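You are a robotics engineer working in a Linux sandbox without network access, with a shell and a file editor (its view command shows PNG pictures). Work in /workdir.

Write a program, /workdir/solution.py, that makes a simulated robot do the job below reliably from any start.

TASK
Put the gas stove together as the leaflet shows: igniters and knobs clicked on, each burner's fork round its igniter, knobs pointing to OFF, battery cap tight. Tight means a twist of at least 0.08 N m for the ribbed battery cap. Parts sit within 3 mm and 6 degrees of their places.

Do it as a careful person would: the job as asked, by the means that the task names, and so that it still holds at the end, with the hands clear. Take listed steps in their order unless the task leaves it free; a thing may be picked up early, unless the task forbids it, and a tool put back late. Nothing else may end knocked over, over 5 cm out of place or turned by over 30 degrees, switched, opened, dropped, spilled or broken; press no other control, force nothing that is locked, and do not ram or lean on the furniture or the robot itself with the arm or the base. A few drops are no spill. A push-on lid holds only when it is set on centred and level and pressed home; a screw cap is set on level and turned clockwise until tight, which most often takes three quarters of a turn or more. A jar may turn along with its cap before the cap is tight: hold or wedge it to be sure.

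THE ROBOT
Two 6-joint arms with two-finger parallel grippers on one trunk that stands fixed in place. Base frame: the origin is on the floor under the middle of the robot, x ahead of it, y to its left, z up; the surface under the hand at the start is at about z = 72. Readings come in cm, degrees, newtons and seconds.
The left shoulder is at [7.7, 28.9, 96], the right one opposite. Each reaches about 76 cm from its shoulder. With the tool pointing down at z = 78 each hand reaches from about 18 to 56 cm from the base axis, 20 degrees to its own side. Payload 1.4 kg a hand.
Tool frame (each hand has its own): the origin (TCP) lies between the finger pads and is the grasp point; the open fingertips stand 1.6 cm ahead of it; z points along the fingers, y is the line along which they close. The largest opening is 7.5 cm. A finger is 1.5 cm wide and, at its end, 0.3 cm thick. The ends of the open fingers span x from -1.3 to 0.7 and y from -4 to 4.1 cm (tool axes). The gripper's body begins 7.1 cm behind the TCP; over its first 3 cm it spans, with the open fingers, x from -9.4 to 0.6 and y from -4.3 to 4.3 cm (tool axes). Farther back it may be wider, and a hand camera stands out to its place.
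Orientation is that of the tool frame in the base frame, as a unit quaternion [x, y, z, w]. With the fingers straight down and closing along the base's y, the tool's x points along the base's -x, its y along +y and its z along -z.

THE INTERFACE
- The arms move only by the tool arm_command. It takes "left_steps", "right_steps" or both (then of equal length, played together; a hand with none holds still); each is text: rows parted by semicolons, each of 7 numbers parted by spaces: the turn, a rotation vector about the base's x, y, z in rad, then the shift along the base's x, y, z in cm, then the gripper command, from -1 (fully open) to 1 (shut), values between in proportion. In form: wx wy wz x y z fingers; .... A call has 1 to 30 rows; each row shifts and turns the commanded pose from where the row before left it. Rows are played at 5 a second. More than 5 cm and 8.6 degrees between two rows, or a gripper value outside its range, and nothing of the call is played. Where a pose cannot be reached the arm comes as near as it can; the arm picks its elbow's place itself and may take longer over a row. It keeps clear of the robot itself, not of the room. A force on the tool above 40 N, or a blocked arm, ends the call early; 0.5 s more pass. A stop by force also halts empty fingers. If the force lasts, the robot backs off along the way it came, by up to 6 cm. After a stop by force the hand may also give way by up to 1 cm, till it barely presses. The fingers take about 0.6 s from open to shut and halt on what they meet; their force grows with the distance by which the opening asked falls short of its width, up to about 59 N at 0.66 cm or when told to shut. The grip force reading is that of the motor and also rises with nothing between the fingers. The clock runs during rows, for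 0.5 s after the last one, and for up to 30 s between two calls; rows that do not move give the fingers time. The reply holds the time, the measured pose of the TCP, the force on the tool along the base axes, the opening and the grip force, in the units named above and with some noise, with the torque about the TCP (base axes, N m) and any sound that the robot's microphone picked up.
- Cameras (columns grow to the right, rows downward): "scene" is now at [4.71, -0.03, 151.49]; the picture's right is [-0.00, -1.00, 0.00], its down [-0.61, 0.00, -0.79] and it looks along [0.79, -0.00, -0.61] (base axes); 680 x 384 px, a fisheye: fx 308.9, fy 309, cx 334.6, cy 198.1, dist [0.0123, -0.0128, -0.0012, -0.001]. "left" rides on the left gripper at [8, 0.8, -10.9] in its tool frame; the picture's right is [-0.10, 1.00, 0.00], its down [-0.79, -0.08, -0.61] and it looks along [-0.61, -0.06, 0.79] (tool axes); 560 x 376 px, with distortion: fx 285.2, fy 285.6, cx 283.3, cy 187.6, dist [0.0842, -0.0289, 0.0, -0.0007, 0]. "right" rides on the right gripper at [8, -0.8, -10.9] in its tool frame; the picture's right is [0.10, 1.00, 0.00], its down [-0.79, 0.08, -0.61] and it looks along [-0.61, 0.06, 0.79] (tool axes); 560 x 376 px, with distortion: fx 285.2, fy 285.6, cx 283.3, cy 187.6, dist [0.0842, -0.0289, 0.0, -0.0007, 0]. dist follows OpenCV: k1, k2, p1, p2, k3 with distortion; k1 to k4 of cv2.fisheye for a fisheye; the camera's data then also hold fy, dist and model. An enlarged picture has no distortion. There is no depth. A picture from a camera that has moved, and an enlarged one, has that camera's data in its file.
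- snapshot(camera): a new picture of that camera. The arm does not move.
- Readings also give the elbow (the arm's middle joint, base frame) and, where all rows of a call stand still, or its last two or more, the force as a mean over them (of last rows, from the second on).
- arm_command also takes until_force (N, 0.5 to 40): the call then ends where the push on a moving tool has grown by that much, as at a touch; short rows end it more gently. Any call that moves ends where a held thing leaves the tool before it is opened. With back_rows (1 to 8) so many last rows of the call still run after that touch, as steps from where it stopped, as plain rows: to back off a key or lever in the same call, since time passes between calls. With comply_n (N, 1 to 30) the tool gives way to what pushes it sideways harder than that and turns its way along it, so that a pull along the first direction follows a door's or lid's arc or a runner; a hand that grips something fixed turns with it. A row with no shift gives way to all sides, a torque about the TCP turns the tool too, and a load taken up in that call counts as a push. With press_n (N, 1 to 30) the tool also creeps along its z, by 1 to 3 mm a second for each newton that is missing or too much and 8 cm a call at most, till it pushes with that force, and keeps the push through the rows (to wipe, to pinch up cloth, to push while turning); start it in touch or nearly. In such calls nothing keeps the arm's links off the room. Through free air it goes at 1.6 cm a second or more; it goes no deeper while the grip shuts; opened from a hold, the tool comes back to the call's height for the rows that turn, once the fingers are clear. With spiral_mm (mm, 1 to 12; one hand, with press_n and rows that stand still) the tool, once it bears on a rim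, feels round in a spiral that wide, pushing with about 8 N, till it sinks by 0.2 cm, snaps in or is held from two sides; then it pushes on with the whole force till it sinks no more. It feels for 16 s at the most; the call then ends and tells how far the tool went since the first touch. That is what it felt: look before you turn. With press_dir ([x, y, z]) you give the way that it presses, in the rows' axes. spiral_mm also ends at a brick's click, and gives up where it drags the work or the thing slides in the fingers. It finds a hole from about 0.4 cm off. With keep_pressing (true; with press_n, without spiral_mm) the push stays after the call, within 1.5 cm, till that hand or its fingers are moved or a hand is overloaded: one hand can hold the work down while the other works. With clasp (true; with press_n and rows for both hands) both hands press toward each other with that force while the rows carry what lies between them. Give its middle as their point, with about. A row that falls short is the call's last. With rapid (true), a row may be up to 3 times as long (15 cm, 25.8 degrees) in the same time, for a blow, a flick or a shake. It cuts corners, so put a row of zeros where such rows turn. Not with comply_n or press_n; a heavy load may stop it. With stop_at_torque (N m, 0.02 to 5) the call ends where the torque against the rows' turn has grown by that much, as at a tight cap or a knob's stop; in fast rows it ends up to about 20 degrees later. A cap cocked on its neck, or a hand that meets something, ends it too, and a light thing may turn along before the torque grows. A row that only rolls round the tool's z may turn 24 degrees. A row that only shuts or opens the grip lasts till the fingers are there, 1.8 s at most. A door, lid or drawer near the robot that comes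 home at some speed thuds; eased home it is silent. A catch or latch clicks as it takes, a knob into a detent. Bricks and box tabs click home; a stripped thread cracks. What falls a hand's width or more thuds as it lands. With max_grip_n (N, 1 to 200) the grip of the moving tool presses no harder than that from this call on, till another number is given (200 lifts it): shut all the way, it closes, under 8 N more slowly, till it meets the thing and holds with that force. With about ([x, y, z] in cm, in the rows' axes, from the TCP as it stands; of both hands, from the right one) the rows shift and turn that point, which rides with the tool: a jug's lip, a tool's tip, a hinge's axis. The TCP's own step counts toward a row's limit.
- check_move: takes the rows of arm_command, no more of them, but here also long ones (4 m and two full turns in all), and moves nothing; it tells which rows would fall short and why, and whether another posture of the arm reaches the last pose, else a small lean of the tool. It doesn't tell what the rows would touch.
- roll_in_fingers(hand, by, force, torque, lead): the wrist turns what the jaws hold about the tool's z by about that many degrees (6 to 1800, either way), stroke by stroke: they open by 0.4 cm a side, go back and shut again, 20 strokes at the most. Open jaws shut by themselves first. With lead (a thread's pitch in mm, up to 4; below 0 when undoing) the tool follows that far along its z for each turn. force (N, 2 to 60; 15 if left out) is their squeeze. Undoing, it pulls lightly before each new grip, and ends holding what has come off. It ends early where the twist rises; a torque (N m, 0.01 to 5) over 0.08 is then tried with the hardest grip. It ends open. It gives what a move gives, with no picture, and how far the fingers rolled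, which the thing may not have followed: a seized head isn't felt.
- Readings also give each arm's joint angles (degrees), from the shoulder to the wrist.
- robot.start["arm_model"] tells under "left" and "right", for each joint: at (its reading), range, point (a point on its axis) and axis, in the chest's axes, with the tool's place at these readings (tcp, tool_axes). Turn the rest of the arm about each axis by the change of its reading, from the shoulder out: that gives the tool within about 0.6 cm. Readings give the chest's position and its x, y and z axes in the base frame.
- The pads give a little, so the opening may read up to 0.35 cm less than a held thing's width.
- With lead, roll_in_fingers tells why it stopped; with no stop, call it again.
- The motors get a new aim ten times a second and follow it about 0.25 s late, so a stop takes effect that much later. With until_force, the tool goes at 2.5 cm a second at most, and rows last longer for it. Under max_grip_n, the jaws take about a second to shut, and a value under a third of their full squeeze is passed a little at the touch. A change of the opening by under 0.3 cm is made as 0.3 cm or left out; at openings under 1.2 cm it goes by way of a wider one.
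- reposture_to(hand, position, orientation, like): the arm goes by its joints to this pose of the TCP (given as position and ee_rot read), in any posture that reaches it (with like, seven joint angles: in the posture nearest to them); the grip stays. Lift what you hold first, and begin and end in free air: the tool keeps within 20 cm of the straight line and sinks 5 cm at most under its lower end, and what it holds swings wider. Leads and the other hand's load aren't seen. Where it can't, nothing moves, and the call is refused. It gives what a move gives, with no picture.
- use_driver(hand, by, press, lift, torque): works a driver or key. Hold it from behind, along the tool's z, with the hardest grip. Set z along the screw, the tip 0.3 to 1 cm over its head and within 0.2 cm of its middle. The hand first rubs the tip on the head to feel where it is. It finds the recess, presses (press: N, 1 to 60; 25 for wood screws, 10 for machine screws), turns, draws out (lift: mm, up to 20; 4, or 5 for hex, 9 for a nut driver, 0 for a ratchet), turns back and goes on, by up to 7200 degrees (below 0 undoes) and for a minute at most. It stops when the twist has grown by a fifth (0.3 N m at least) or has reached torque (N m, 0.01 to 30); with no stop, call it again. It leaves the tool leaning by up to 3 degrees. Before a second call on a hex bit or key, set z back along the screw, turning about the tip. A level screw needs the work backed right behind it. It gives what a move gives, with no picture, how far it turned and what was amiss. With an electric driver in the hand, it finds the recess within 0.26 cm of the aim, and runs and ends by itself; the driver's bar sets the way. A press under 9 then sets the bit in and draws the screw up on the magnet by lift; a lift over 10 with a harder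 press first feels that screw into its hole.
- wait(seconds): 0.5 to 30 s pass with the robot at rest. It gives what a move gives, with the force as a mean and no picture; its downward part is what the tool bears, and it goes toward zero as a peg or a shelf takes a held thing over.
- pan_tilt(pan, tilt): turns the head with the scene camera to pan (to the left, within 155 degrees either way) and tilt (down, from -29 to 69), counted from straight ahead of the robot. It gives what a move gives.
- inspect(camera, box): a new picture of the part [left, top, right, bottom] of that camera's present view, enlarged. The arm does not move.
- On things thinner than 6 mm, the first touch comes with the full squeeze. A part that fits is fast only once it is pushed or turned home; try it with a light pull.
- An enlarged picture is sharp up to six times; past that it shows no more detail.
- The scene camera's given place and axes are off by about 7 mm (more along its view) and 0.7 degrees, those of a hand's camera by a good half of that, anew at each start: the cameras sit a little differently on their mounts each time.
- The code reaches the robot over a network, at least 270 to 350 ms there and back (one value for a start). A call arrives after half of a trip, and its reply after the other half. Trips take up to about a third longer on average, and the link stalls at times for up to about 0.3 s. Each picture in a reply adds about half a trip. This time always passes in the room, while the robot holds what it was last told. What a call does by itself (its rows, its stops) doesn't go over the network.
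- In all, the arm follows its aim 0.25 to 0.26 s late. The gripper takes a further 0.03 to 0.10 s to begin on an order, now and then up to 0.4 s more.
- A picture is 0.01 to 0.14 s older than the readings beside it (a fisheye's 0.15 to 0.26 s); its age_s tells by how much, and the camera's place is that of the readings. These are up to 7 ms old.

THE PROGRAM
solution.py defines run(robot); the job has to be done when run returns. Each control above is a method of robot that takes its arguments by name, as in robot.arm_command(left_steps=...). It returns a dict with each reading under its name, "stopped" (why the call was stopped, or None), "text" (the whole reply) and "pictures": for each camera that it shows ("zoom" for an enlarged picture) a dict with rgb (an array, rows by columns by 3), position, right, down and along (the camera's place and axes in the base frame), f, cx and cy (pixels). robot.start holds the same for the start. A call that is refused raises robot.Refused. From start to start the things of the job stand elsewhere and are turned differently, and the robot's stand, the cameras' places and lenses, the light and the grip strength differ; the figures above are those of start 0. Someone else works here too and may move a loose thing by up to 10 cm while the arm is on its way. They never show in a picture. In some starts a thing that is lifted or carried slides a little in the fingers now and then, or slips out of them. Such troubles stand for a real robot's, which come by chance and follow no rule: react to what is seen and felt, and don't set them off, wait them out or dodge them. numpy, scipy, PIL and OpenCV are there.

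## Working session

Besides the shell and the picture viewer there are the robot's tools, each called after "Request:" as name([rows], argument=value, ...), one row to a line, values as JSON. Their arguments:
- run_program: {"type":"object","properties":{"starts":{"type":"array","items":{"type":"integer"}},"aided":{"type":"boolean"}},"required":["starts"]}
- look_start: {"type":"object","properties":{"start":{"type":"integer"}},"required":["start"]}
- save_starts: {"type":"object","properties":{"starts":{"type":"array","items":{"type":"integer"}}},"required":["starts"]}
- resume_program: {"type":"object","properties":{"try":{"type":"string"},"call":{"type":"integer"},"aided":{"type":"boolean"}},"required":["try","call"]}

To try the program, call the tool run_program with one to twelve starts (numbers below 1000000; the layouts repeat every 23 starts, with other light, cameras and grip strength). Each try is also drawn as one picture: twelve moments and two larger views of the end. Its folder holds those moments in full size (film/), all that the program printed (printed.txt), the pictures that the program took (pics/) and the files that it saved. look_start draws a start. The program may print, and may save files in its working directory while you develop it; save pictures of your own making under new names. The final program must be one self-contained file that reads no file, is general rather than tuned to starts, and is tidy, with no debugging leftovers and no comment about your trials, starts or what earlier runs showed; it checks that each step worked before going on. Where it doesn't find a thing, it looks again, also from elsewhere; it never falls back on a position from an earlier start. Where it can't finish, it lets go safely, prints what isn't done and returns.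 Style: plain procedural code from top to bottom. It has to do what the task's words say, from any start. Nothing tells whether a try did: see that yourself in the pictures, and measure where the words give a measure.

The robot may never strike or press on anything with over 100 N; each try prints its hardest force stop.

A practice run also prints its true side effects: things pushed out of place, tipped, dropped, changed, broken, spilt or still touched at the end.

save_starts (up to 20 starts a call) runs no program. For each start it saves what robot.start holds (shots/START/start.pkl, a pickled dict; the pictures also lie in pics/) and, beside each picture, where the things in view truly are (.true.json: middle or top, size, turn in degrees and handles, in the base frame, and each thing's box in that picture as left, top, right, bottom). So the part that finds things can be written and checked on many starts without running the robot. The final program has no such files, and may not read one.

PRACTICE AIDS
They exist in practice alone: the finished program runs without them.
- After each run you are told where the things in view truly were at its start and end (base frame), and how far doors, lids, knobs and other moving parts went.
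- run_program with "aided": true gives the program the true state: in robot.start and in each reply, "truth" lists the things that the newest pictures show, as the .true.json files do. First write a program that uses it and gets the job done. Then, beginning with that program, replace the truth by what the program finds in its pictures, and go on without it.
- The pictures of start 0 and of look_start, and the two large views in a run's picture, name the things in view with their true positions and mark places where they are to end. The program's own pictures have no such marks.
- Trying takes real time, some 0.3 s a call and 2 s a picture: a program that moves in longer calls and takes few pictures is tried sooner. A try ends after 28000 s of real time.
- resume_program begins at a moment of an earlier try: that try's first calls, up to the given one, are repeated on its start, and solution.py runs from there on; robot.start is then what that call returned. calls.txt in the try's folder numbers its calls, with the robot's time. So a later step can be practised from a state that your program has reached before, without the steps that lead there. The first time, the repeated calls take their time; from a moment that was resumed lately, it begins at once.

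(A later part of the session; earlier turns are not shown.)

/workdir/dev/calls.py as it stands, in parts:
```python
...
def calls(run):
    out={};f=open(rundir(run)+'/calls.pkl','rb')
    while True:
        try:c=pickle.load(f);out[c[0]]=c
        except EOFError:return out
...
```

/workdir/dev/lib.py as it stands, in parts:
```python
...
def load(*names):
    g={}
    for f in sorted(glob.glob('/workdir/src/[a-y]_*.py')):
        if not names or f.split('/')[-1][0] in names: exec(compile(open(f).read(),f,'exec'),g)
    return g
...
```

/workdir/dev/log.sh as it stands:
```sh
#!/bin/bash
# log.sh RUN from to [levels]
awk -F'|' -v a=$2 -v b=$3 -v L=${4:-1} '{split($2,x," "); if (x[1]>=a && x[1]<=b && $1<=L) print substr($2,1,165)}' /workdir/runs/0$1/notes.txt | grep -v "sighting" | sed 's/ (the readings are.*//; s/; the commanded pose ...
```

View /tmp/m.png

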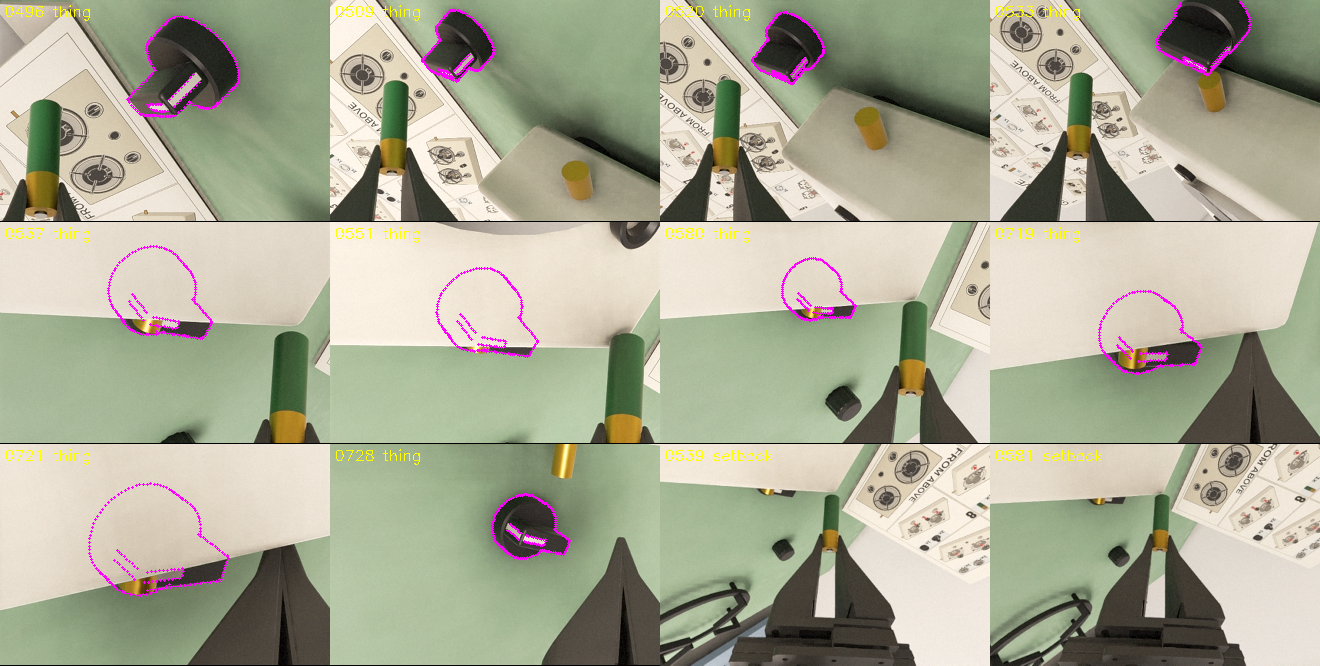

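```bash
cd /workdir/dev; python - <<E
from fallen import *
for run,N,h in (('040_start21',316,'left'),('040_start22',312,'right'),('039_start40',353,'left'),('040_start20',712,'right')):
  f=open(f'/workdir/runs/{run}/calls.pkl','rb');print(run)
  while 1:
    n,name,k,r=pickle.load(f)
    if n in (N-2,N-1,N) and h+'_position' in r: print(n,name,r[h+'_position'],r[h+'_width'],r[h+'_wrist_force'],r[h+'_joint angles'],[np.array(x.split(),float)[3:6].round(2).tolist() for x in k.get(h+'_steps','').split(';') if x][:8])
    if n>N:break
E
cd ..; dev/log.sh 40_start21 309 335 3 | cut -c1-150; dev/log.sh 40_start22 305 325 3 | cut -c1-150; grep -h "STOP.*40 N" runs/040_start20/notes.txt
```

```text
040_start21
315 arm_command [50.2, 36.81, 74.04] 7.5 [0.2, -0.4, 0.0] [-8.8, 40.7, 0.0, 113.5, -7.3, 88.3, -6.0] [[0.88, 0.33, 1.51], [0.12, -0.84, 0.01], [-0.12, 0.84, -0.01]]
316 arm_command [49.56, 36.71, 72.85] 7.49 [-2.9, -0.5, 1.5] [-8.8, 42.3, 0.0, 113.5, -7.3, 88.3, -6.0] [[-1.21, -0.39, -2.04], [-0.56, -0.09, -0.81], [-0.34, -0.05, -0.48], [0.0, 0.0, 0.0]]
040_start22
311 arm_command [46.09, -23.88, 75.24] 6.72 [0.0, -0.6, -1.1] [9.7, 32.4, 0.0, 136.1, -32.9, 92.3, -0.3] [[0.7, 0.69, 1.08], [0.9, -1.17, 0.59], [-0.9, 1.17, -0.59]]
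312 arm_command [45.54, -23.92, 74.23] 6.72 [-2.5, -1.5, 2.8] [9.7, 33.9, 0.0, 136.2, -33.0, 92.3, -0.2] [[-1.11, -0.38, -1.75], [-0.56, -0.09, -0.78], [-0.34, -0.06, -0.46], [0.0, 0.0, 0.0]]
039_start40
351 arm_command [37.51, 32.49, 74.52] 7.5 [1.3, 0.2, 2.4] [-5.1, 24.1, 0.0, 140.4, -10.4, 88.2, -2.6] [[0.13, 0.0, -1.09], [0.19, 0.05, -0.83], [0.16, 0.05, -0.82], [0.0, 0.0, 0.0], [0.0, 0.0, 0.0]]
353 arm_command [36.82, 32.45, 73.55] 7.5 [-0.9, -0.3, 2.4] [-5.2, 26.0, 0.0, 140.4, -10.5, 88.1, -2.7] [[-0.39, -0.14, -0.62], [-0.52, -0.05, -0.56], [-0.32, -0.03, -0.33], [0.0, 0.0, 0.0]]
040_start20
710 arm_command [7.78, -53.15, 101.46] 2.64 [0.2, -0.8, -0.6] [-85.3, 0.1, 0.0, 96.4, 82.2, 90.4, -0.3] []
711 arm_command [70.19, -14.72, 89.79] 0.0 [0.8, 0.1, 2.8] [9.8, 55.5, 0.0, 58.3, 20.7, 90.8, 90.6] [[3.07, -3.36, -0.66], [3.23, -1.66, -0.51], [3.55, -1.3, -0.52], [3.83, -0.89, -0.53], [4.06, -0.45, -0.54], [4.23, 0.03, -0.54], [4.34, 0.54, -0.54], [4.39, 1.08, -0.54]]
712 arm_command [70.26, -15.0, 81.28] 0.0 [-0.9, 0.9, 0.6] [9.5, 62.8, 0.0, 64.2, 7.6, 90.6, 90.8] [[-0.08, -0.01, -2.98], [-0.02, -0.45, -3.02], [-0.08, -0.01, -2.98], [0.0, 0.0, -0.0], [0.0, 0.0, -0.0]]
309 seated small burner head 0.79 [-0.07,-0.08,0.32,-0.01,-0.05,-0.02]
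309    truth 
309 ==  8 large flame ring -1 t 914
309 plan large flame ring False 37.11 left 35.00
312 thing large flame ring 0.95 [0.09,-0.11,-0.,-0.04,-0.15,-0.08] -0.08
314 thing large flame ring 0.89 [-0.02,0.06,-0.,0.04,-0.1,-0.02] -0.10
315 pulse [-0.,-0.71,0.] [-0.05,-0.77,0.06]
315 settled 1 off 0.01 dz -1.19 turn [0.33,1.41,0.39]
316 STOP stopped in row 4 (left hand): the force on the tool passed its limit at 40 N
316 SETBACK stopped in row 4 (left hand): the force on the tool passed its limit at 40 N
321 plan large flame ring False 37.08 left 35.00
323 thing large flame ring 0.95 [0.05,-0.12,0.,0.07,0.08,0.] -0.10
325 thing large flame ring 0.90 [-0.15,0.07,-0.,-0.02,-0.11,-0.] -0.11
326 pulse [-0.27,-0.48,0.] [-0.58,-0.34,-0.01]
326 settled 1 off 0.14 dz -1.02 turn [-0.13,1.71,0.08]
327 lower 1.57 1.12 1.50 44.21
327 down [-0.14,-0.16,-0.12,0.06,0.06,-0.1] [-1.8,-0.2,6.4]
329 gripped 5.63 [-0.05,0.15,0.07,0.08,-0.12,-0.05] gap -0.12
332 held 0.96 [0.03,0.24,-0.02,-0.04,0.02,0.]
333 stove 0.86 [0.06,-0.05,-0.09,0.14,-0.17,0.01]
334 pulse [-1.6,0.69,0.] [-1.17,0.77,-0.04]
335 pulse [-1.23,0.18,0.] [-1.31,0.08,0.]
335 settled 2 off 0.03 dz -1.44 turn [-0.15,0.89,0.03]
335    aimed off [0.35,0.02,1.94] turn [0.37,-0.82,-0.03] F [5.,-2.,-1.] w 5.63 
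305 seated large flame ring 0.85 [-0.18,0.,-0.18,0.05,0.04,0.15]
305    truth 
305 ==  9 small flame ring 1 t 939
305 plan small flame ring False 41.49 right 40.00
308 thing small flame ring 0.93 [0.1,-0.01,0.,-0.05,-0.08,-0.19] -0.19
310 thing small flame ring 0.83 [-0.02,0.21,0.,0.07,-0.02,-0.07] -0.26
311 pulse [-0.33,0.98,0.] [-0.49,1.12,0.18]
311 settled 1 off 0.08 dz -1.12 turn [0.33,2.29,0.43]
312 STOP stopped in row 4 (right hand): the force on the tool passed its limit at 40 N
312 SETBACK stopped in row 4 (right hand): the force on the tool passed its limit at 40 N
317 plan small flame ring False 41.42 right 40.00
319 thing small flame ring 0.93 [0.07,-0.2,-0.,0.09,0.03,0.04] -0.23
321 thing small flame ring 0.85 [-0.06,0.16,0.,-0.01,-0.02,-0.07] -0.29
321 settled 0 off 0.02 dz -1.00 turn [-0.28,1.48,0.04]
322 lower 1.55 1.02 1.50 40.05
322 down [0.25,0.01,0.05,-0.02,0.05,-0.01] [-4.4,1.1,9.8]
324 gripped 4.37 [0.07,0.17,-0.17,0.03,-0.02,-0.02] gap -0.01
1|712 STOP stopped in row 5 (right hand): the force on the tool passed its limit at 40 N (the readings are from after the stop); the commanded pose is now the measured one
1|855 STOP stopped in row 3 (left hand): the force on the tool passed its limit at 40 N (the readings are from after the stop); the commanded pose is now the measured one
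```

```bash
cd /workdir; dev/log.sh 40_start21 190 225 1 | cut -c1-150;  dev/log.sh 40_start21 473 827 1 | grep -v "held\|stove 0\|truth" | cut -c1-150
```

```text
190 seated drip ring 0.81 [-0.2,0.08,0.,0.11,-0.01,0.02]
190    truth 
190 ==  5 drip ring 1 t 600
190 plan drip ring False 28.08 left 52.00
192 thing drip ring 0.91 [0.07,0.18,-0.,0.55,-0.02,0.05] 0.04
194 thing drip ring 0.91 [0.06,0.05,-0.,-0.04,-0.04,-0.08] -0.04
194 short 1.77
196 short 0.25
200 short 0.07
200 down [0.69,0.97,-0.14,0.02,-0.,0.13] [-1.4,2.,0.3]
202 thick 0.72
207 thing drip ring 0.91 [-0.08,-0.07,0.,0.14,-0.05,0.29] 0.25
207 short 1.29
210 short 0.35
213 short 0.08
213 down [0.74,0.55,-0.1,-0.17,-0.,0.] [1.3,-1.1,-1.2]
215 gripped 0.00 [-0.44,-0.06,0.49,-0.19,0.52,0.09] gap 0.99
215 SETBACK the drip ring is not in the fingers
220 plan drip ring False 27.83 left 52.00
222 thing drip ring 0.89 [0.11,0.1,-0.,0.12,-1.5,-0.27] -0.02
224 thing drip ring 0.88 [0.01,-0.05,-0.,-0.05,-0.19,-0.02] -0.03
224 short 1.95
473 seated bezel 0.82 [-0.17,-0.09,-0.,-0.03,-0.07,0.01]
473 ==  14 battery 0 t 1390
476 thing battery 0.82 [-0.16,-0.16,-0.,0.2,-1.94,-0.] 0.58
478 thing battery 0.87 [-0.17,-0.21,-0.,-0.13,-0.12,-0.] 0.58
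480 thing battery 0.83 [-0.13,-0.12,-0.,0.,-0.09,0.02] 0.60
483 down [-1.03,0.11,0.61,0.16,-0.08,0.1] [-2.5,2.1,1.]
485 gripped 1.26 [-0.88,0.16,0.63,0.11,-0.06,-0.06] gap -0.07
487 rake 39.29 [30.,4.6,-8.6,-106.7,2.8,1.5]
490 thing knob 0.75 [0.08,0.08,0.4,0.18,0.05,-0.04] -0.04
492 thing knob 0.74 [0.05,0.09,-0.,0.16,-0.1,-0.06] -0.10
495 hook [-0.42,0.83,-0.24,-0.24,0.01,0.93]
496 hook low [-0.42,1.74,-0.16,-0.52,0.06,-0.34] 0.74
499 dragged [-0.07,-1.91,0.03,-5.3,0.09,0.13] 1.21 [6.3,0.,-3.2]
502 thing knob 0.59 [-0.01,-0.18,-4.96,1.67,-0.53,0.05] -0.06
503 thing knob 0.66 [0.05,-0.22,-4.76,1.68,-0.54,0.05] -0.06
504 rake 2.16 [40.9,1.8,-5.8,-84.2,2.5,1.9]
506 thing knob 0.49 [0.14,0.11,0.06,-0.05,-0.03,0.01] -0.04
508 thing knob 0.44 [-0.31,0.07,-0.13,0.12,-0.03,-0.06] -0.11
509 hook [-0.13,0.26,0.15,-0.01,-0.04,1.]
510 hook low [-0.12,1.39,0.13,-0.39,-0.03,-0.41] 0.38
513 dragged [-0.09,0.21,0.34,-5.84,0.29,-0.88] -0.09 [7.8,-0.3,-3.6]
516 thing knob 0.59 [-0.06,0.18,-5.2,-0.39,-0.49,0.01] -0.04
517 thing knob 0.64 [-0.03,0.12,-4.97,-0.38,-0.52,0.03] -0.02
522 ==  fetched t 1619
526 thing battery 0.85 [-0.1,0.18,-0.,0.32,0.17,0.05] 0.05
528 thing battery 0.80 [0.03,-0.06,-0.,0.,-0.,0.06] 0.11
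530 down [0.5,0.53,0.23,-0.07,0.02,0.21] [-4.3,-5.8,2.1]
532 gripped 1.26 [0.7,0.12,-0.29,0.09,-0.07,0.14] gap 0.16
534 rake 10.79 [50.,-32.,-10.9,-61.2,2.2,6.3]
536 thing knob 0.80 [-0.17,0.08,-4.23,0.14,0.29,0.04] 0.05
537 rake 12.15 [50.,-31.2,-8.,-60.6,2.1,6.2]
539 thing knob 0.75 [-0.01,-0.09,-0.02,0.03,-0.22,-0.] 0.05
541 thing knob 0.80 [-0.18,0.16,-0.1,0.04,-0.16,0.04] 0.08
542 hook [-0.02,-0.,-0.82,0.1,-0.05,0.81]
543 hook low [-0.18,1.7,-0.6,-0.49,0.01,-0.81] -0.26
545 dragged [-0.3,0.57,0.02,-5.06,3.36,-1.1] -0.55 [6.8,0.4,-4.7]
548 thing knob 0.81 [-0.31,-0.23,-15.1,2.34,-0.05,0.11] 0.19
555    aimed off [0.44,0.03,5.27] turn [-0.75,-1.12,-0.17] F [1.,0.,-2.] w 1.26 
557    entered off [-0.08,-0.02,3.1] turn [-0.53,0.89,-0.19] F [-1.,0.,2.] w 1.26 
558    lowered off [0.1,0.01,1.01] turn [-0.41,0.48,-0.1] F [-1.,-2.,4.] w 1.25 
563 seated battery 0.67 [-0.12,-0.08,0.,-0.01,-0.01,0.07]
563 ==  15 knob -1 t 1810
563 plan knob True 120.20 left 51.00
567 thing knob 0.68 [-0.38,0.24,-5.63,-0.06,-0.15,-0.02] -0.04
569 thing knob 0.69 [0.12,0.35,-0.08,0.22,0.12,-0.04] -0.07
571 down [-0.09,-0.99,-0.02,-0.25,-0.2,-0.09] [-5.2,0.,6.2]
573 gripped 3.36 [-0.09,1.11,-0.29,-0.02,0.42,0.02] gap -0.09
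580 ==  fetched t 1873
580 plan knob False 12.72 left 10.00
582 thing knob 0.82 [-0.17,0.06,4.15,0.01,0.02,-0.01] 6.19
582 plan knob False 12.48 left 10.00
584 thing knob 0.77 [-0.22,0.06,0.73,0.11,0.06,0.01] 6.20
586 thing knob 0.66 [-0.16,0.04,-0.02,-0.05,-0.06,-0.03] 6.16
587 down [0.3,-0.1,0.1,0.04,-0.02,-0.19] [-3.9,1.4,3.1]
589 gripped 1.02 [0.32,0.08,0.04,0.06,-0.01,-0.01] gap -0.18
597    aimed off [0.48,0.07,2.36] turn [-0.4,-1.78,0.19] F [2.,-1.,-0.] w 1.02 
600    entered off [-0.2,-0.19,0.69] turn [-0.5,0.44,-0.06] F [2.,0.,7.] w 1.02 
606    aimed off [0.43,0.07,2.16] turn [0.33,-1.51,0.07] F [4.,-1.,0.] w 1.02 
609    entered off [0.02,0.17,0.59] turn [0.13,0.27,0.24] F [1.,0.,4.] w 1.02 
621    aimed off [0.57,0.1,2.19] turn [-0.1,-1.5,0.34] F [1.,-1.,0.] w 1.02 
623    entered off [-0.17,-0.01,0.25] turn [-0.16,0.92,0.2] F [-5.,1.,2.] w 1.02 
624    pushed 16 off [-0.07,0.04,0.27] turn [-0.1,0.82,0.15] F [-4.,0.,2.] w 1.02 
625 HEARD heard: snap
625    pushed 20 off [-0.06,-0.01,0.16] turn [-0.17,0.68,0.14] F [-0.,-1.,2.] w 1.02 
630 seated knob 0.83 [-0.04,-0.54,1.23,-0.03,-0.01,-0.01]
630 ==  16 knob 1 t 2040
630 plan knob True 76.92 right 51.00
634 thing knob 0.78 [0.34,0.1,1.42,-0.15,-0.08,-0.13] 0.06
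636 thing knob 0.55 [-0.11,-0.21,-0.07,0.07,0.05,-0.07] -0.01
637 down [0.44,-0.57,-0.05,0.27,0.4,0.83] [-6.6,-1.8,5.5]
637 SETBACK the fingers do not get round the knob
642 plan knob True 78.03 right 51.00
644 thing knob 0.78 [0.13,0.13,0.06,-0.11,0.35,0.01] -0.01
646 thing knob 0.70 [-0.07,-0.05,0.06,-0.05,-0.02,0.08] 0.08
647 down [0.24,-0.45,0.,0.27,0.03,0.8] [-7.2,-0.9,6.1]
649 gripped 3.34 [0.25,0.69,-0.14,0.21,0.02,-0.27] gap 0.62
655 ==  fetched t 2147
655 plan knob False 26.16 right 15.00
657 thing knob 0.69 [0.44,0.02,2.77,-0.05,0.02,-0.01] 6.19
659 thing knob 0.68 [0.08,0.07,-0.,0.05,-0.11,-0.] 6.18
660 down [-0.03,-0.28,-0.26,0.06,0.02,-0.17] [1.7,1.1,2.9]
662 gripped 1.02 [-0.33,0.38,-0.09,0.09,0.04,-0.02] gap -0.16
670    aimed off [0.19,-0.01,1.37] turn [-0.54,-0.65,0.05] F [-2.,-1.,-2.] w 1.02 
673    entered off [0.01,-0.14,0.59] turn [-0.86,0.07,-0.11] F [-3.,-2.,3.] w 1.02 
681    aimed off [0.35,0.02,2.11] turn [-0.67,-1.12,-0.] F [3.,1.,1.] w 1.02 
683    entered off [-0.13,0.02,0.18] turn [-0.64,0.81,-0.06] F [4.,2.,6.] w 1.02 
684 HEARD heard: snap
684    pushed 16 off [-0.09,0.,0.18] turn [-0.64,0.63,-0.03] F [-7.,-4.,-2.] w 1.02 
689 seated knob 0.80 [-0.25,0.39,-0.73,-0.,-0.01,0.]
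689 ==  17 battery cap 0 t 2260
689 plan battery cap False 43.04 right 35.00
691 thing battery cap 0.78 [0.26,0.11,-0.,0.09,0.36,-0.01] -0.02
693 thing battery cap 0.80 [0.01,-0.05,-0.,0.01,0.01,0.01] -0.01
694 down [-0.22,0.62,-0.26,-0.23,-0.1,-0.37] [-8.1,-1.2,1.5]
696 gripped 2.94 [-0.02,-0.76,-0.17,-0.47,-0.03,-0.17] gap -0.40
701    aimed off [0.38,-0.05,3.52] turn [-0.01,-1.29,-0.07] F [-0.,-1.,0.] w 2.94 
703    entered off [-0.35,-0.09,1.] turn [-0.04,1.39,-0.22] F [0.,0.,3.] w 2.94 
707    aimed off [0.18,0.02,1.36] turn [0.23,0.18,-0.07] F [-0.,-1.,-1.] w 2.94 
709    entered off [0.12,0.02,0.65] turn [0.2,0.53,-0.13] F [-3.,-2.,4.] w 2.94 
710 stroke 47.36 47.36 0 [-0.09,0.08,0.12] [-6.6,-7.9,1.] 2.94
716 regrip [0.42,-0.29,-0.11,-0.,0.15,0.27]
719 stroke 95.10 142.45 0 [-0.1,0.08,0.07] [-6.4,-8.1,1.6] 2.90
724 regrip [0.18,-0.03,-0.12,-0.16,0.09,0.08]
727 stroke 95.37 237.82 0 [-0.08,0.04,0.1] [-6.1,-7.3,0.5] 2.88
731 regrip [0.07,-0.23,-0.26,-0.01,0.05,0.3]
734 stroke 95.14 332.96 0 [-0.08,0.1,0.06] [-5.4,-6.,1.2] 2.91
741 regrip [0.25,-0.15,0.02,-0.08,0.11,0.2]
744 stroke 95.24 428.19 0 [-0.1,0.09,0.08] [-5.,-7.1,2.1] 2.94
747 regrip [0.02,-0.13,-0.32,-0.01,-0.08,0.23]
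750 stroke 95.18 523.37 0 [-0.08,0.1,0.09] [-6.5,-8.2,1.9] 2.94
755 regrip [0.6,0.01,-0.02,-0.05,0.13,0.33]
758 stroke 95.46 618.83 0 [-0.09,0.07,0.11] [-7.,-7.6,2.] 2.93
763 regrip [0.54,0.34,-0.26,-0.09,0.04,-0.08]
766 stroke 94.88 713.71 0 [-0.05,0.09,0.1] [-5.6,-7.5,1.1] 2.86
771 regrip [0.49,0.68,0.,-0.27,-0.07,-0.]
774 stroke 95.14 808.85 0 [-0.13,0.07,0.11] [-6.6,-8.2,0.8] 2.91
779 regrip [0.3,0.56,-0.12,-0.24,-0.15,-0.02]
782 stroke 95.04 903.89 0 [0.03,0.09,0.11] [-6.7,-9.1,1.2] 2.93
787 regrip [0.62,0.37,-0.08,-0.08,-0.,-0.09]
790 stroke 95.25 999.14 0 [0.06,0.07,0.11] [-6.2,-8.4,0.6] 2.96
795 regrip [0.71,0.06,0.08,0.08,0.06,0.15]
798 STOP stopped in row 4 (right hand): the torque grew by the amount asked
798 stroke 12.85 1011.99 1 [0.17,0.26,-0.19] [-6.2,-3.8,-2.2] 2.94
806 regrip [0.25,-0.31,-0.03,0.08,0.08,0.32]
809 STOP stopped in row 12 (right hand): the torque grew by the amount asked
809 stroke 73.09 1085.09 1 [0.12,0.07,-0.15] [4.5,4.5,1.5] 2.93
817 regrip [-0.13,0.28,0.05,-0.06,-0.02,-0.03]
820 STOP stopped in row 4 (right hand): the torque grew by the amount asked
820 stroke 6.78 1091.87 2 [0.04,0.05,-0.21] [-7.7,-5.2,-2.] 2.91
826 seated battery cap 0.84 [0.14,-0.12,-0.02,-0.01,0.,0.05]
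826 ==  18 pan support -1 t 2946
826 plan pan support False 61.74 left 40.00
```

```bash
cd /workdir; ls; ls src dev runs | head -150; wc -l src/*
```

```text
dev
pics
runs
shots
solution.py
src
start0
dev:
ba.py
body.pkl
build.py
calls.py
crop.py
dry.py
dry2.py
dry3.py
dry3b.py
e1.py
e10.py
e2.py
e3.py
e4.py
e5.py
e6.py
e7.py
e8.py
e9.py
ed.py
explib.py
f2.py
fallen.py
far.py
fingfit.py
harness.py
keys.txt
kin.py
kin0.py
layouts.pkl
lib.py
log.sh
makers.py
mk.sh
mklay.py
mont.py
plan_view.py
r1.py
r2.py
r3.py
r4.py
r5.py
r6.py
r7.py
rk.py
rk2.py
rk3.py
show.py
src_022
src_023
src_024
src_027
src_032
src_034
src_035
src_037
src_038
stove_ba.py
t1.py
t10.py
t11.py
t12.py
t13.py
t14.py
t15.py
t16.py
t17.py
t18.py
t19.py
t2.py
t20.py
t21.py
t22.py
t23.py
t24.py
t25.py
t26.py
t27.py
t28.py
t29.py
t3.py
t30.py
t31.py
t32.py
t33.py
t4.py
t5.py
t6.py
t7.py
t7b.py
t8.py
t9.py
vis0.py

runs:
002_start1
003_start0
004_start0
005_start0
006_start0
007_start0
008_start0
009_start0
009_start5
010_start0
011_start0
011_start1
011_start10
011_start2
011_start3
011_start4
011_start5
011_start6
011_start7
011_start8
012_start0
013_start0
014_start0
015_start0
016_start0
017_start0
018_start0
019_start0
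020_start0
020_start1
020_start3
020_start8
021_start0
021_start1
021_start3
021_start8
022_start0
022_start1
022_start3
022_start7
023_start0
023_start1
023_start3
023_start7
024_start0
024_start1
024_start3
024_start7
025_start3
026_start3
027_start10
027_start2
027_start4
027_start5
    83 src/a_base.py
    88 src/b_shape.py
   167 src/c_parts.py
   141 src/d_vision.py
   215 src/e_find.py
   321 src/f_arm.py
   241 src/g_see.py
   318 src/h_plan.py
   368 src/i_handle.py
   114 src/z_run.py
  2056 total
```

```bash
cd /workdir; cat src/i_handle*
```

```text
# ---------------------------------------------------------------- measuring parts

def picture_of(arm, kind, T, margin):
    r, h = SHAPES[kind]['radius'], SHAPES[kind]['height']
    corners = apply(T, [(x, y, z) for x, y in ((r, 0), (-r, 0), (0, r), (0, -r)) for z in (0, h)])
    return hand_picture(arm, corners if r < 4 else None, margin)


def look_at_thing(job, arm, thing, doubt, least=.45):
    """Measure where a loose thing stands. Tells whether the hand's camera confirms at least that share of it."""
    kind = thing['kind']
    picture = picture_of(arm, kind, thing['pose'], 18 + 25 * np.sqrt(doubt[3, 3] + doubt[4, 4]))
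    others = [(SHAPES[other['kind']], other['pose']) for other in job['things']
              if other['kind'] == 'rack' or other is not thing and length((other['pose'] - thing['pose'])[:3, 3]) < 14]
    others += [(SHAPES[arm['held']['kind']], held_pose(arm))] if arm['held'] else []
    if doubt[2, 2] > 25:
        T, share, doubt = fit_thing(picture, kind, thing['pose'], doubt, others)
    else:
        T, share, doubt = fit_pose(picture, SHAPES[kind], thing['pose'], doubt, others)
    note('thing', kind, share, twist_of(T @ inverse(thing['pose']), T[:3, 3]), T[2, 3] - TABLE)  # dev
    keep('thing', picture, [(kind, T)])  # dev
    if share > least:
        thing.update(pose=T, doubt=doubt)
    return share > least


def held_pose(arm):
    return tool_pose(arm) @ arm['held']['in_hand']


def look_at_held(arm):
    """Measure how a part sits in the fingers: about as it was gripped, unless it has plainly slid between the pads."""
    held = arm['held']
    picture, tool = picture_of(arm, held['kind'], held_pose(arm), 25), tool_pose(arm)
    firm, axes = spread(1.3, 1.3, 1, .18, .18, .05 if held['rests'] else .12), np.kron(np.eye(2), tool[:3, :3])
    expected, T, share = held_pose(arm), None, 0
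    for swing, slide in ((0, 0), (6, .3), (18, .4)):
        if share < .8:
            doubt = firm + axes @ spread(swing / 6, swing, swing / 6, slide, 0, slide) @ axes.T
            pose, confirmed, _ = fit_pose(picture, SHAPES[held['kind']], expected, doubt, pivot=apply(tool, PAD))
            note('held', confirmed, twist_of(inverse(tool) @ pose @ inverse(held['in_hand']), PAD))  # dev
            if confirmed > share + .12 + swing / 200 and length(twist_of(pose @ inverse(expected), apply(tool, PAD))[3:]) < 1.2:
                T, share = pose, confirmed
    keep('held', picture, [(held['kind'], expected), (held['kind'], expected if T is None else T)])  # dev
    if share > .45:
        held['in_hand'] = inverse(tool) @ T
    return share > .45


def look_at_stove(job, arm, extra=()):
    """The stove's pose as this hand's camera has it now, or None if it is not there."""
    picture, tool, held = hand_picture(arm), tool_pose(arm), arm['held']
    others = standing(job) + list(extra) + ([(SHAPES[held['kind']], held_pose(arm))] if held else [])
    T, share, _ = fit_pose(picture, SHAPES['stove'], job['stove'], spread(.4, .4, .7, .3, .3, .2), others, tool[:3, 3])
    note('stove', share, twist_of(T @ inverse(job['stove']), tool[:3, 3]), np.sqrt(np.diag(_)) * 10)  # dev
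    keep('stove', picture, [('stove', T)] + ([(held['kind'], held_pose(arm))] if held else []))  # dev
    return T if share > .42 else None


def seat_pose(job, arm, seat):
    stove = look_at_stove(job, arm)
    if stove is None:
        job['stale'] = True
        raise Setback('the stove is not where it was')
    return stove @ seat


def look_at_seat(job, arm, kind, seat):
    """Whether a part that was let go sits on its seat."""
    stove = look_at_stove(job, arm, [(SHAPES[kind], job['stove'] @ seat)])
    stove = job['stove'] if stove is None else stove
    picture = picture_of(arm, kind, stove @ seat, 25)
    others = [(SHAPES[other], stove @ place) for other, place in job['seated']] + [(SHAPES['stove'], stove)]
    T, share, _ = fit_pose(picture, SHAPES[kind], stove @ seat, spread(2, 2, 3, .08, .08, .4), others)
    miss = twist_of(inverse(stove) @ T @ inverse(seat), seat[:3, 3])
    note('seated', kind, share, miss)  # dev
    note('   truth', true_of(job['stove'] @ seat, kind))  # dev
    keep('seated', picture, [('stove', stove), (kind, T)])  # dev
    return share > .52 and length(miss[3:]) < .4 and length(miss[:2]) < 5


# ---------------------------------------------------------------- taking and putting

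def holds(arm, part):
    return abs(arm['width'] - part['width'] + .15) < min(.45, part['width'] / 2)


def reach_under(arm, T):
    """Slide the open fingers along their length onto a drip ring's flange."""
    for _ in range(3):
        short = (inverse(tool_pose(arm)) @ T)[2, 3]
        note('short', short)  # dev
        if short < .15:
            return
        glide(arm, straight(arm, T @ frame(UP * (.15 if short > 1 else .3))), .4)
        settle(arm, T, PAD, .2, along=T[:3, 2], pulses=4)


def come_down(arm, T, rests=False):
    """Bring the open fingers the last bit of the way, from just above a pose."""
    settle(arm, T, PAD, .15)
    above = lambda: apply(tool_pose(arm), PAD)[2] - apply(T, PAD)[2]
    if rests:
        touch_down(arm, above(), PAD)
    for least in () if rests else (.25, .35, .35):
        if above() > least:
            lower_by_shoulder(arm, above(), PAD, .7)


def find_nearby(job, arm, thing, *tries):
    """Look for a thing round where it should be. Each try gives the doubt in its turn and place, and the share to be seen."""
    kind = thing['kind']
    lean, height = (1.2, .3) if kind == 'drip ring' or fallen(thing['pose']) else (.4, .15)
    turns = SHAPES[kind]['period'] or fallen(thing['pose'])
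    if not any(look_at_thing(job, arm, thing, spread(lean, lean, yaw if turns else .01, shift, shift, height), least)
               for yaw, shift, least in tries):
        lose(job, thing)
        raise Setback(f'the {kind} is not where it was')


def come_over(job, plan):
    """Bring the hand over the plan's thing. Tells whether it stands as the plan has it."""
    arm, thing, part, G = (plan[key] for key in ('arm', 'thing', 'part', 'grasp'))
    planned, slack = thing['pose'], 3 if 'doubt' in thing else 1
    make_room(job, arm)
    if not arm['held']:
        set_opening(arm, part['width'] + part['play'])
    travel(arm, hovering(thing['kind'], part, planned @ G))
    find_nearby(job, arm, thing, (7, .7, .45), (20, 1.6, .6))
    return (length(thing['pose'][:2, 3] - planned[:2, 3]) < .8 * slack and can_reach(arm, thing['pose'] @ G, 0)
            and abs(yaw_of(thing['pose'] @ inverse(planned))) < 4 * slack)


def close_on(job, arm, thing, part, G):
    """Look at a thing from close by, bring the fingers round it and shut them."""
    kind, ring = thing['kind'], thing['kind'] == 'drip ring'
    glide(arm, straight(arm, backed(kind, thing['pose'] @ G, 1.4)), 2) if ring else poise(arm, thing['pose'] @ G, PAD)
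    if not any(look_at_thing(job, arm, thing, thing['doubt'] + spread(.2, .2, .01, shift, shift, height))
               for shift, height in ((.08, .15 if ring else .06), (.7, .3))):
        raise Setback(f'the {kind} is not seen well')
    T = thing['pose'] @ G
    if not can_reach(arm, T, 0):
        raise Setback(f'the {kind} stands farther off than it seemed to')
    reach_under(arm, T) if ring else come_down(arm, T, part['rests'])
    note('down', twist_of(tool_pose(arm) @ inverse(T), T[:3, 3]), arm['force'])  # dev
    if length(apply(tool_pose(arm), PAD) - apply(T, PAD)) > .9:
        raise Setback(f'the fingers do not get round the {kind}')
    squeeze(arm, part['grip'])


def take(job, plan):
    """Grip the plan's thing and lift it. A drip ring that feels thick is held by a corner only, and is taken farther round."""
    arm, thing, part, G = (plan[key] for key in ('arm', 'thing', 'part', 'grasp'))
    kind = thing['kind']
    close_on(job, arm, thing, part, G)
    if kind == 'drip ring' and arm['width'] > .715:
        note('thick', arm['width'])  # dev
        open_to(arm, part['width'] + part['play'])
        glide(arm, straight(arm, backed(kind, tool_pose(arm), 2)), 2)
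        fingers, boxes = finger_points(part['width'] + part['play'], True), obstacles(job, thing)
        thing['pose'] = min((thing['pose'] @ upright((0, 0, 0), yaw) for yaw in (11, -11)),
                            key=lambda T: posture_cost(arm, T @ G, fingers, T[2, 3], boxes, 1.5))
        close_on(job, arm, thing, part, G)
    gap = apply(tool_pose(arm), NIBS)[:, 2].min() - thing['pose'][2, 3] - part['tip']
    in_hand = inverse(tool_pose(arm)) @ raised(thing['pose'], gap * part['rests'])
    note('gripped', arm['width'], twist_of(in_hand @ G, PAD), 'gap', gap)  # dev
    in_hand[1, 3] -= apply(in_hand, apply(G, PAD))[1]
    if not holds(arm, part):
        raise Setback(f'the {kind} is not in the fingers')
    arm['held'] = dict(part, kind=kind, thing=thing, in_hand=in_hand, gripped=in_hand, depth=G[2, 3], clicked=False)
    job['things'] = [other for other in job['things'] if other is not thing]
    job['slots'] = [slot for slot in job['slots'] if slot != thing.get('slot')]
    glide(arm, straight(arm, raised(tool_pose(arm), 3)), 1.5)


def drag(job, plan):
    """Lay the hook over the plan's thing, pull, and look where the thing has gone."""
    arm, thing, tip = plan['arm'], plan['thing'], plan['hook'][:3, 3]
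    poise(arm, thing['pose'] @ plan['grasp'], tip)
    look_at_thing(job, arm, thing, thing['doubt'] + spread(.2, .2, .01, .15, .15, .06))
    start = thing['pose'] @ plan['grasp']
    settle(arm, raised(start, .9), tip, .2, along=(start @ plan['hook'])[:3, 2], pulses=4)
    low = lowest(thing['kind'], thing['pose']) + plan['low']
    note('hook', twist_of(tool_pose(arm) @ inverse(start), apply(start, tip)))  # dev
    lower_by_shoulder(arm, apply(tool_pose(arm), tip)[2] - low, tip, .7)
    note('hook low', twist_of(tool_pose(arm) @ inverse(start), apply(start, tip)), apply(tool_pose(arm), tip)[2] - low)  # dev
    keep('hook', hand_picture(arm), [(thing['kind'], thing['pose'])])  # dev
    glide(arm, straight(arm, frame(plan['pull'] + UP * (low - apply(start, tip)[2])) @ start), .7)
    note('dragged', twist_of(tool_pose(arm) @ inverse(start), apply(start, tip)), apply(tool_pose(arm), tip)[2] - low, arm['force'])  # dev
    thing['pose'] = frame(plan['pull']) @ thing['pose']
    keep('hook', hand_picture(arm), [(thing['kind'], thing['pose'])])  # dev
    glide(arm, straight(arm, frame(UP * 5 - plan['pull'] / 8) @ tool_pose(arm)), 1.5)
    find_nearby(job, arm, thing, (20, 1.2, .6), (20, 2.5, .6))


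def rake_in(job, arm):
    """With the held battery as a hook, pull the things on this arm's side to where they can be gripped."""
    for _ in range(10):
        things = far_things(job, arm)
        if things and look_at_held(arm):
            plan = min((plan_drag(job, thing, arm) for thing in things), key=lambda plan: plan['cost'])
            note('rake', plan['cost'], plan.get('dev'))  # dev
            if plan['cost'] < BLOCKED:
                if come_over(job, plan):
                    drag(job, plan)
                continue
        break
    arm['raked'] = True


def let_go(arm):
    kind = arm['held']['kind']
    open_to(arm, arm['held']['width'] + min(arm['held']['play'], 1.2))
    if arm['name'] in arm['unsure']:
        renew_aim(arm, (backed(kind, arm['read'], 3) - arm['read'])[:3, 3])
    else:
        glide(arm, straight(arm, backed(kind, tool_pose(arm), 3.5)), 2)


def height_over(arm, goal):
    return held_pose(arm)[2, 3] - goal[2, 3]


def check_hold(job, arm, seat):
    """Look at the held part, and put it back if it has slid too far to be brought level to its seat."""
    held = arm['held']
    seen, slid = look_at_held(arm), length(turn_of(held['in_hand'][:3, :3] @ held['gripped'][:3, :3].T))
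    if 'slot' not in held['thing'] and not (seen and slid < 10 and can_reach(arm, job['stove'] @ seat @ inverse(held['in_hand']), .5)):
        set_down(job, arm, held['thing']['pose'])
        raise Setback(f"the {held['kind']} has slid in the fingers")


def set_down(job, arm, end):
    """Set the held thing on a free place. If it hangs askew, it comes level as it touches."""
    held = arm['held']
    hand = end @ inverse(held['gripped'])
    hang = lowest(held['kind'], end) - lowest(held['kind'], hand @ held['in_hand'])
    travel(arm, raised(hand, 1 + max(hang, 0)))
    touch_down(arm, tool_pose(arm)[2, 3] - hand[2, 3], held['gripped'][:3, 3])
    T = tool_pose(arm) @ held['gripped']
    R = turn(UP * yaw_of(T @ inverse(end))) @ end[:3, :3]
    job['things'].append(dict(kind=held['kind'], pose=frame((*T[:2, 3], end[2, 3]), R)))
    let_go(arm)


def enter(job, arm, seat, rim, passed):
    """Lower the held part past a rim. Where it lands on the rim, that touch tells how far it is from
    the camera, and the next try is aimed anew. Gives the seat's pose."""
    held, shape = arm['held'], SHAPES[arm['held']['kind']]
    goal = seat_pose(job, arm, seat)
    for nudge in ((0, 0), (0, 0), (.2, 0), (-.2, 0), (0, .15), (0, -.15), (.4, 0), (-.4, 0)):
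        aside = frame(turn(UP * heading(arm, goal[:3, 3])) @ (*nudge, 0))
        aim, point = raised(aside @ goal, rim) @ inverse(held['in_hand']), held['in_hand'][:3, 3]
        if height_over(arm, goal) > rim + 1 or lean_of(inverse(goal) @ held_pose(arm)) > 4:
            poise(arm, aim, point)
        if settle(arm, aim, point, held['aim'], min(1, 4 / shape['radius']) if shape['period'] else 99) > .5:
            note('far off')  # dev
            glide(arm, straight(arm, raised(tool_pose(arm), 1.5)), 1.5)
            continue
        report(arm, goal, 'aimed', True)  # dev
        lower_by_shoulder(arm, height_over(arm, goal) - rim + .75, point, 2.5)
        goal = seat_pose(job, arm, seat)
        if passed < height_over(arm, goal) < rim - .1:
            lower_by_shoulder(arm, .5, point, 2.5)
        report(arm, goal, 'entered', True)  # dev
        if height_over(arm, goal) >= passed:
            ray = apply(tool_pose(arm), point) - apply(tool_pose(arm), arm['mount'][:3, 3])
            farther = np.clip(.85 * (rim - height_over(arm, goal)) / ray[2], -.04, .04)
            held['in_hand'] = frame(tool_pose(arm)[:3, :3].T @ ray * farther) @ held['in_hand']
        elif length((held_pose(arm) - goal)[:2, 3]) < .7:
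            return goal
        glide(arm, straight(arm, raised(tool_pose(arm), 2)), 1.5)
        check_hold(job, arm, seat)
    raise Setback(f"the {held['kind']} does not go into its place")


def push_home(arm):
    """Push the held part straight down, briefly and harder each time, until it has clicked."""
    held, q = arm['held'], arm['q']
    for force in range(held['push'], 33, 4):
        if not held['clicked']:
            push = yielding(arm, q, -UP * force, held['in_hand'][:3, 3])
            try:
                play(arm, [q + push * share for share in (.3, .65, 1, 1, .5, 0)])
            except Setback:
                break
            report(arm, DEV['goal'], f'pushed {force}', True)  # dev
    if not held['clicked']:
        raise Setback(f"the {held['kind']} does not click")


def stroke_poses(job, arm):
    """The poses, by their turn from the present one, through which the hand can turn the held cap clockwise."""
    axis, start, boxes = held_pose(arm)[:3, 3], tool_pose(arm), obstacles(job)
    radial, fingers = wrap(heading(arm, axis) - yaw_of(start) - 180), finger_points(5, False)
    poses = {yaw: twist(np.r_[0, 0, yaw, 0, 0, 0], axis) @ start for yaw in radial + np.arange(80, -81, -8)}
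    runs = [{}]
    for yaw, T in poses.items():
        if posture_cost(arm, raised(T, -.8), fingers, TABLE + TOP + 2, boxes, 2.6) < BLOCKED:
            runs[-1][yaw] = T
        else:
            runs.append({})
    return max(runs, key=len)


def screw_home(job, arm):
    """Turn the held cap clockwise, stroke by stroke, until it meets a twist well over the one asked, and a harder one
    early in the next stroke. Well short of the thread's end, it must meet that in several strokes."""
    held, poses, turned, stops = arm['held'], stroke_poses(job, arm), 0, 0
    stroke = [T for yaw, T in poses.items() if yaw < -5]
    for _ in range(40 if len(poses) > 3 else 0):
        start, met = None, False
        try:
            if not arm['held']:
                first, *stroke = [raised(T, -.8) for T in poses.values()]
                if arm['name'] in arm['unsure']:
                    renew_aim(arm)
                glide(arm, straight(arm, first), 7)
                come_down(arm, first)
                note('regrip', twist_of(tool_pose(arm) @ inverse(first), apply(first, PAD)))  # dev
                squeeze(arm, held['grip'])
                arm['held'] = held
            if stroke and holds(arm, held):
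                start = tool_pose(arm)
                glide(arm, [angles_for(arm, T)[0] for T in stroke], 7, -UP * 2, PAD, stop_at_torque=.18 if stops else .12)
        except Setback as trouble:
            met = 'torque' in str(trouble)
        if start is not None:
            angle = abs(wrap(yaw_of(start) - yaw_of(tool_pose(arm))))
            turned, stops = turned + angle, (stops * (angle < 40) + 1) * met
            note('stroke', angle, turned, stops, arm['torque'], arm['force'], arm['width'])  # dev
        if stops > (1 if turned > THREAD - 120 else 3):
            return
        open_to(arm, 5)
    raise Setback('the battery cap does not get tight')


def put(job, arm, seat):
    """Bring the held part to its seat, fasten it and let go. Tells whether it sits right; one that does not
    and only lies on its seat is gripped again."""
    held, kind = arm['held'], arm['held']['kind']
    travel(arm, raised(job['stove'] @ seat, held['hover']) @ inverse(held['in_hand']))
    check_hold(job, arm, seat)
    for rim, passed in held['rims']:
        goal = enter(job, arm, seat, rim, passed)
    DEV['goal'] = goal  # dev
    drop = height_over(arm, goal) - held['stop']
    if drop > .5:
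        glide(arm, straight(arm, raised(tool_pose(arm), -drop)), .7, -UP * 2, held['in_hand'][:3, 3])
        report(arm, goal, 'lowered', True)  # dev
    if held['push']:
        push_home(arm)
    if kind == 'battery cap':
        screw_home(job, arm)
    released = tool_pose(arm)
    let_go(arm)
    if look_at_seat(job, arm, kind, seat):
        return True
    glide(arm, [drawn_in(arm, raised(tool_pose(arm), 5))])
    seated = look_at_seat(job, arm, kind, seat)
    if seated or held['push'] or kind in ('drip ring', 'battery cap'):
        return seated
    set_opening(arm, held['width'] + held['play'])
    poise(arm, released, PAD)
    come_down(arm, released)
    squeeze(arm, held['grip'])
    arm['held'] = held
    raise Setback(f'the {kind} does not sit right')
```

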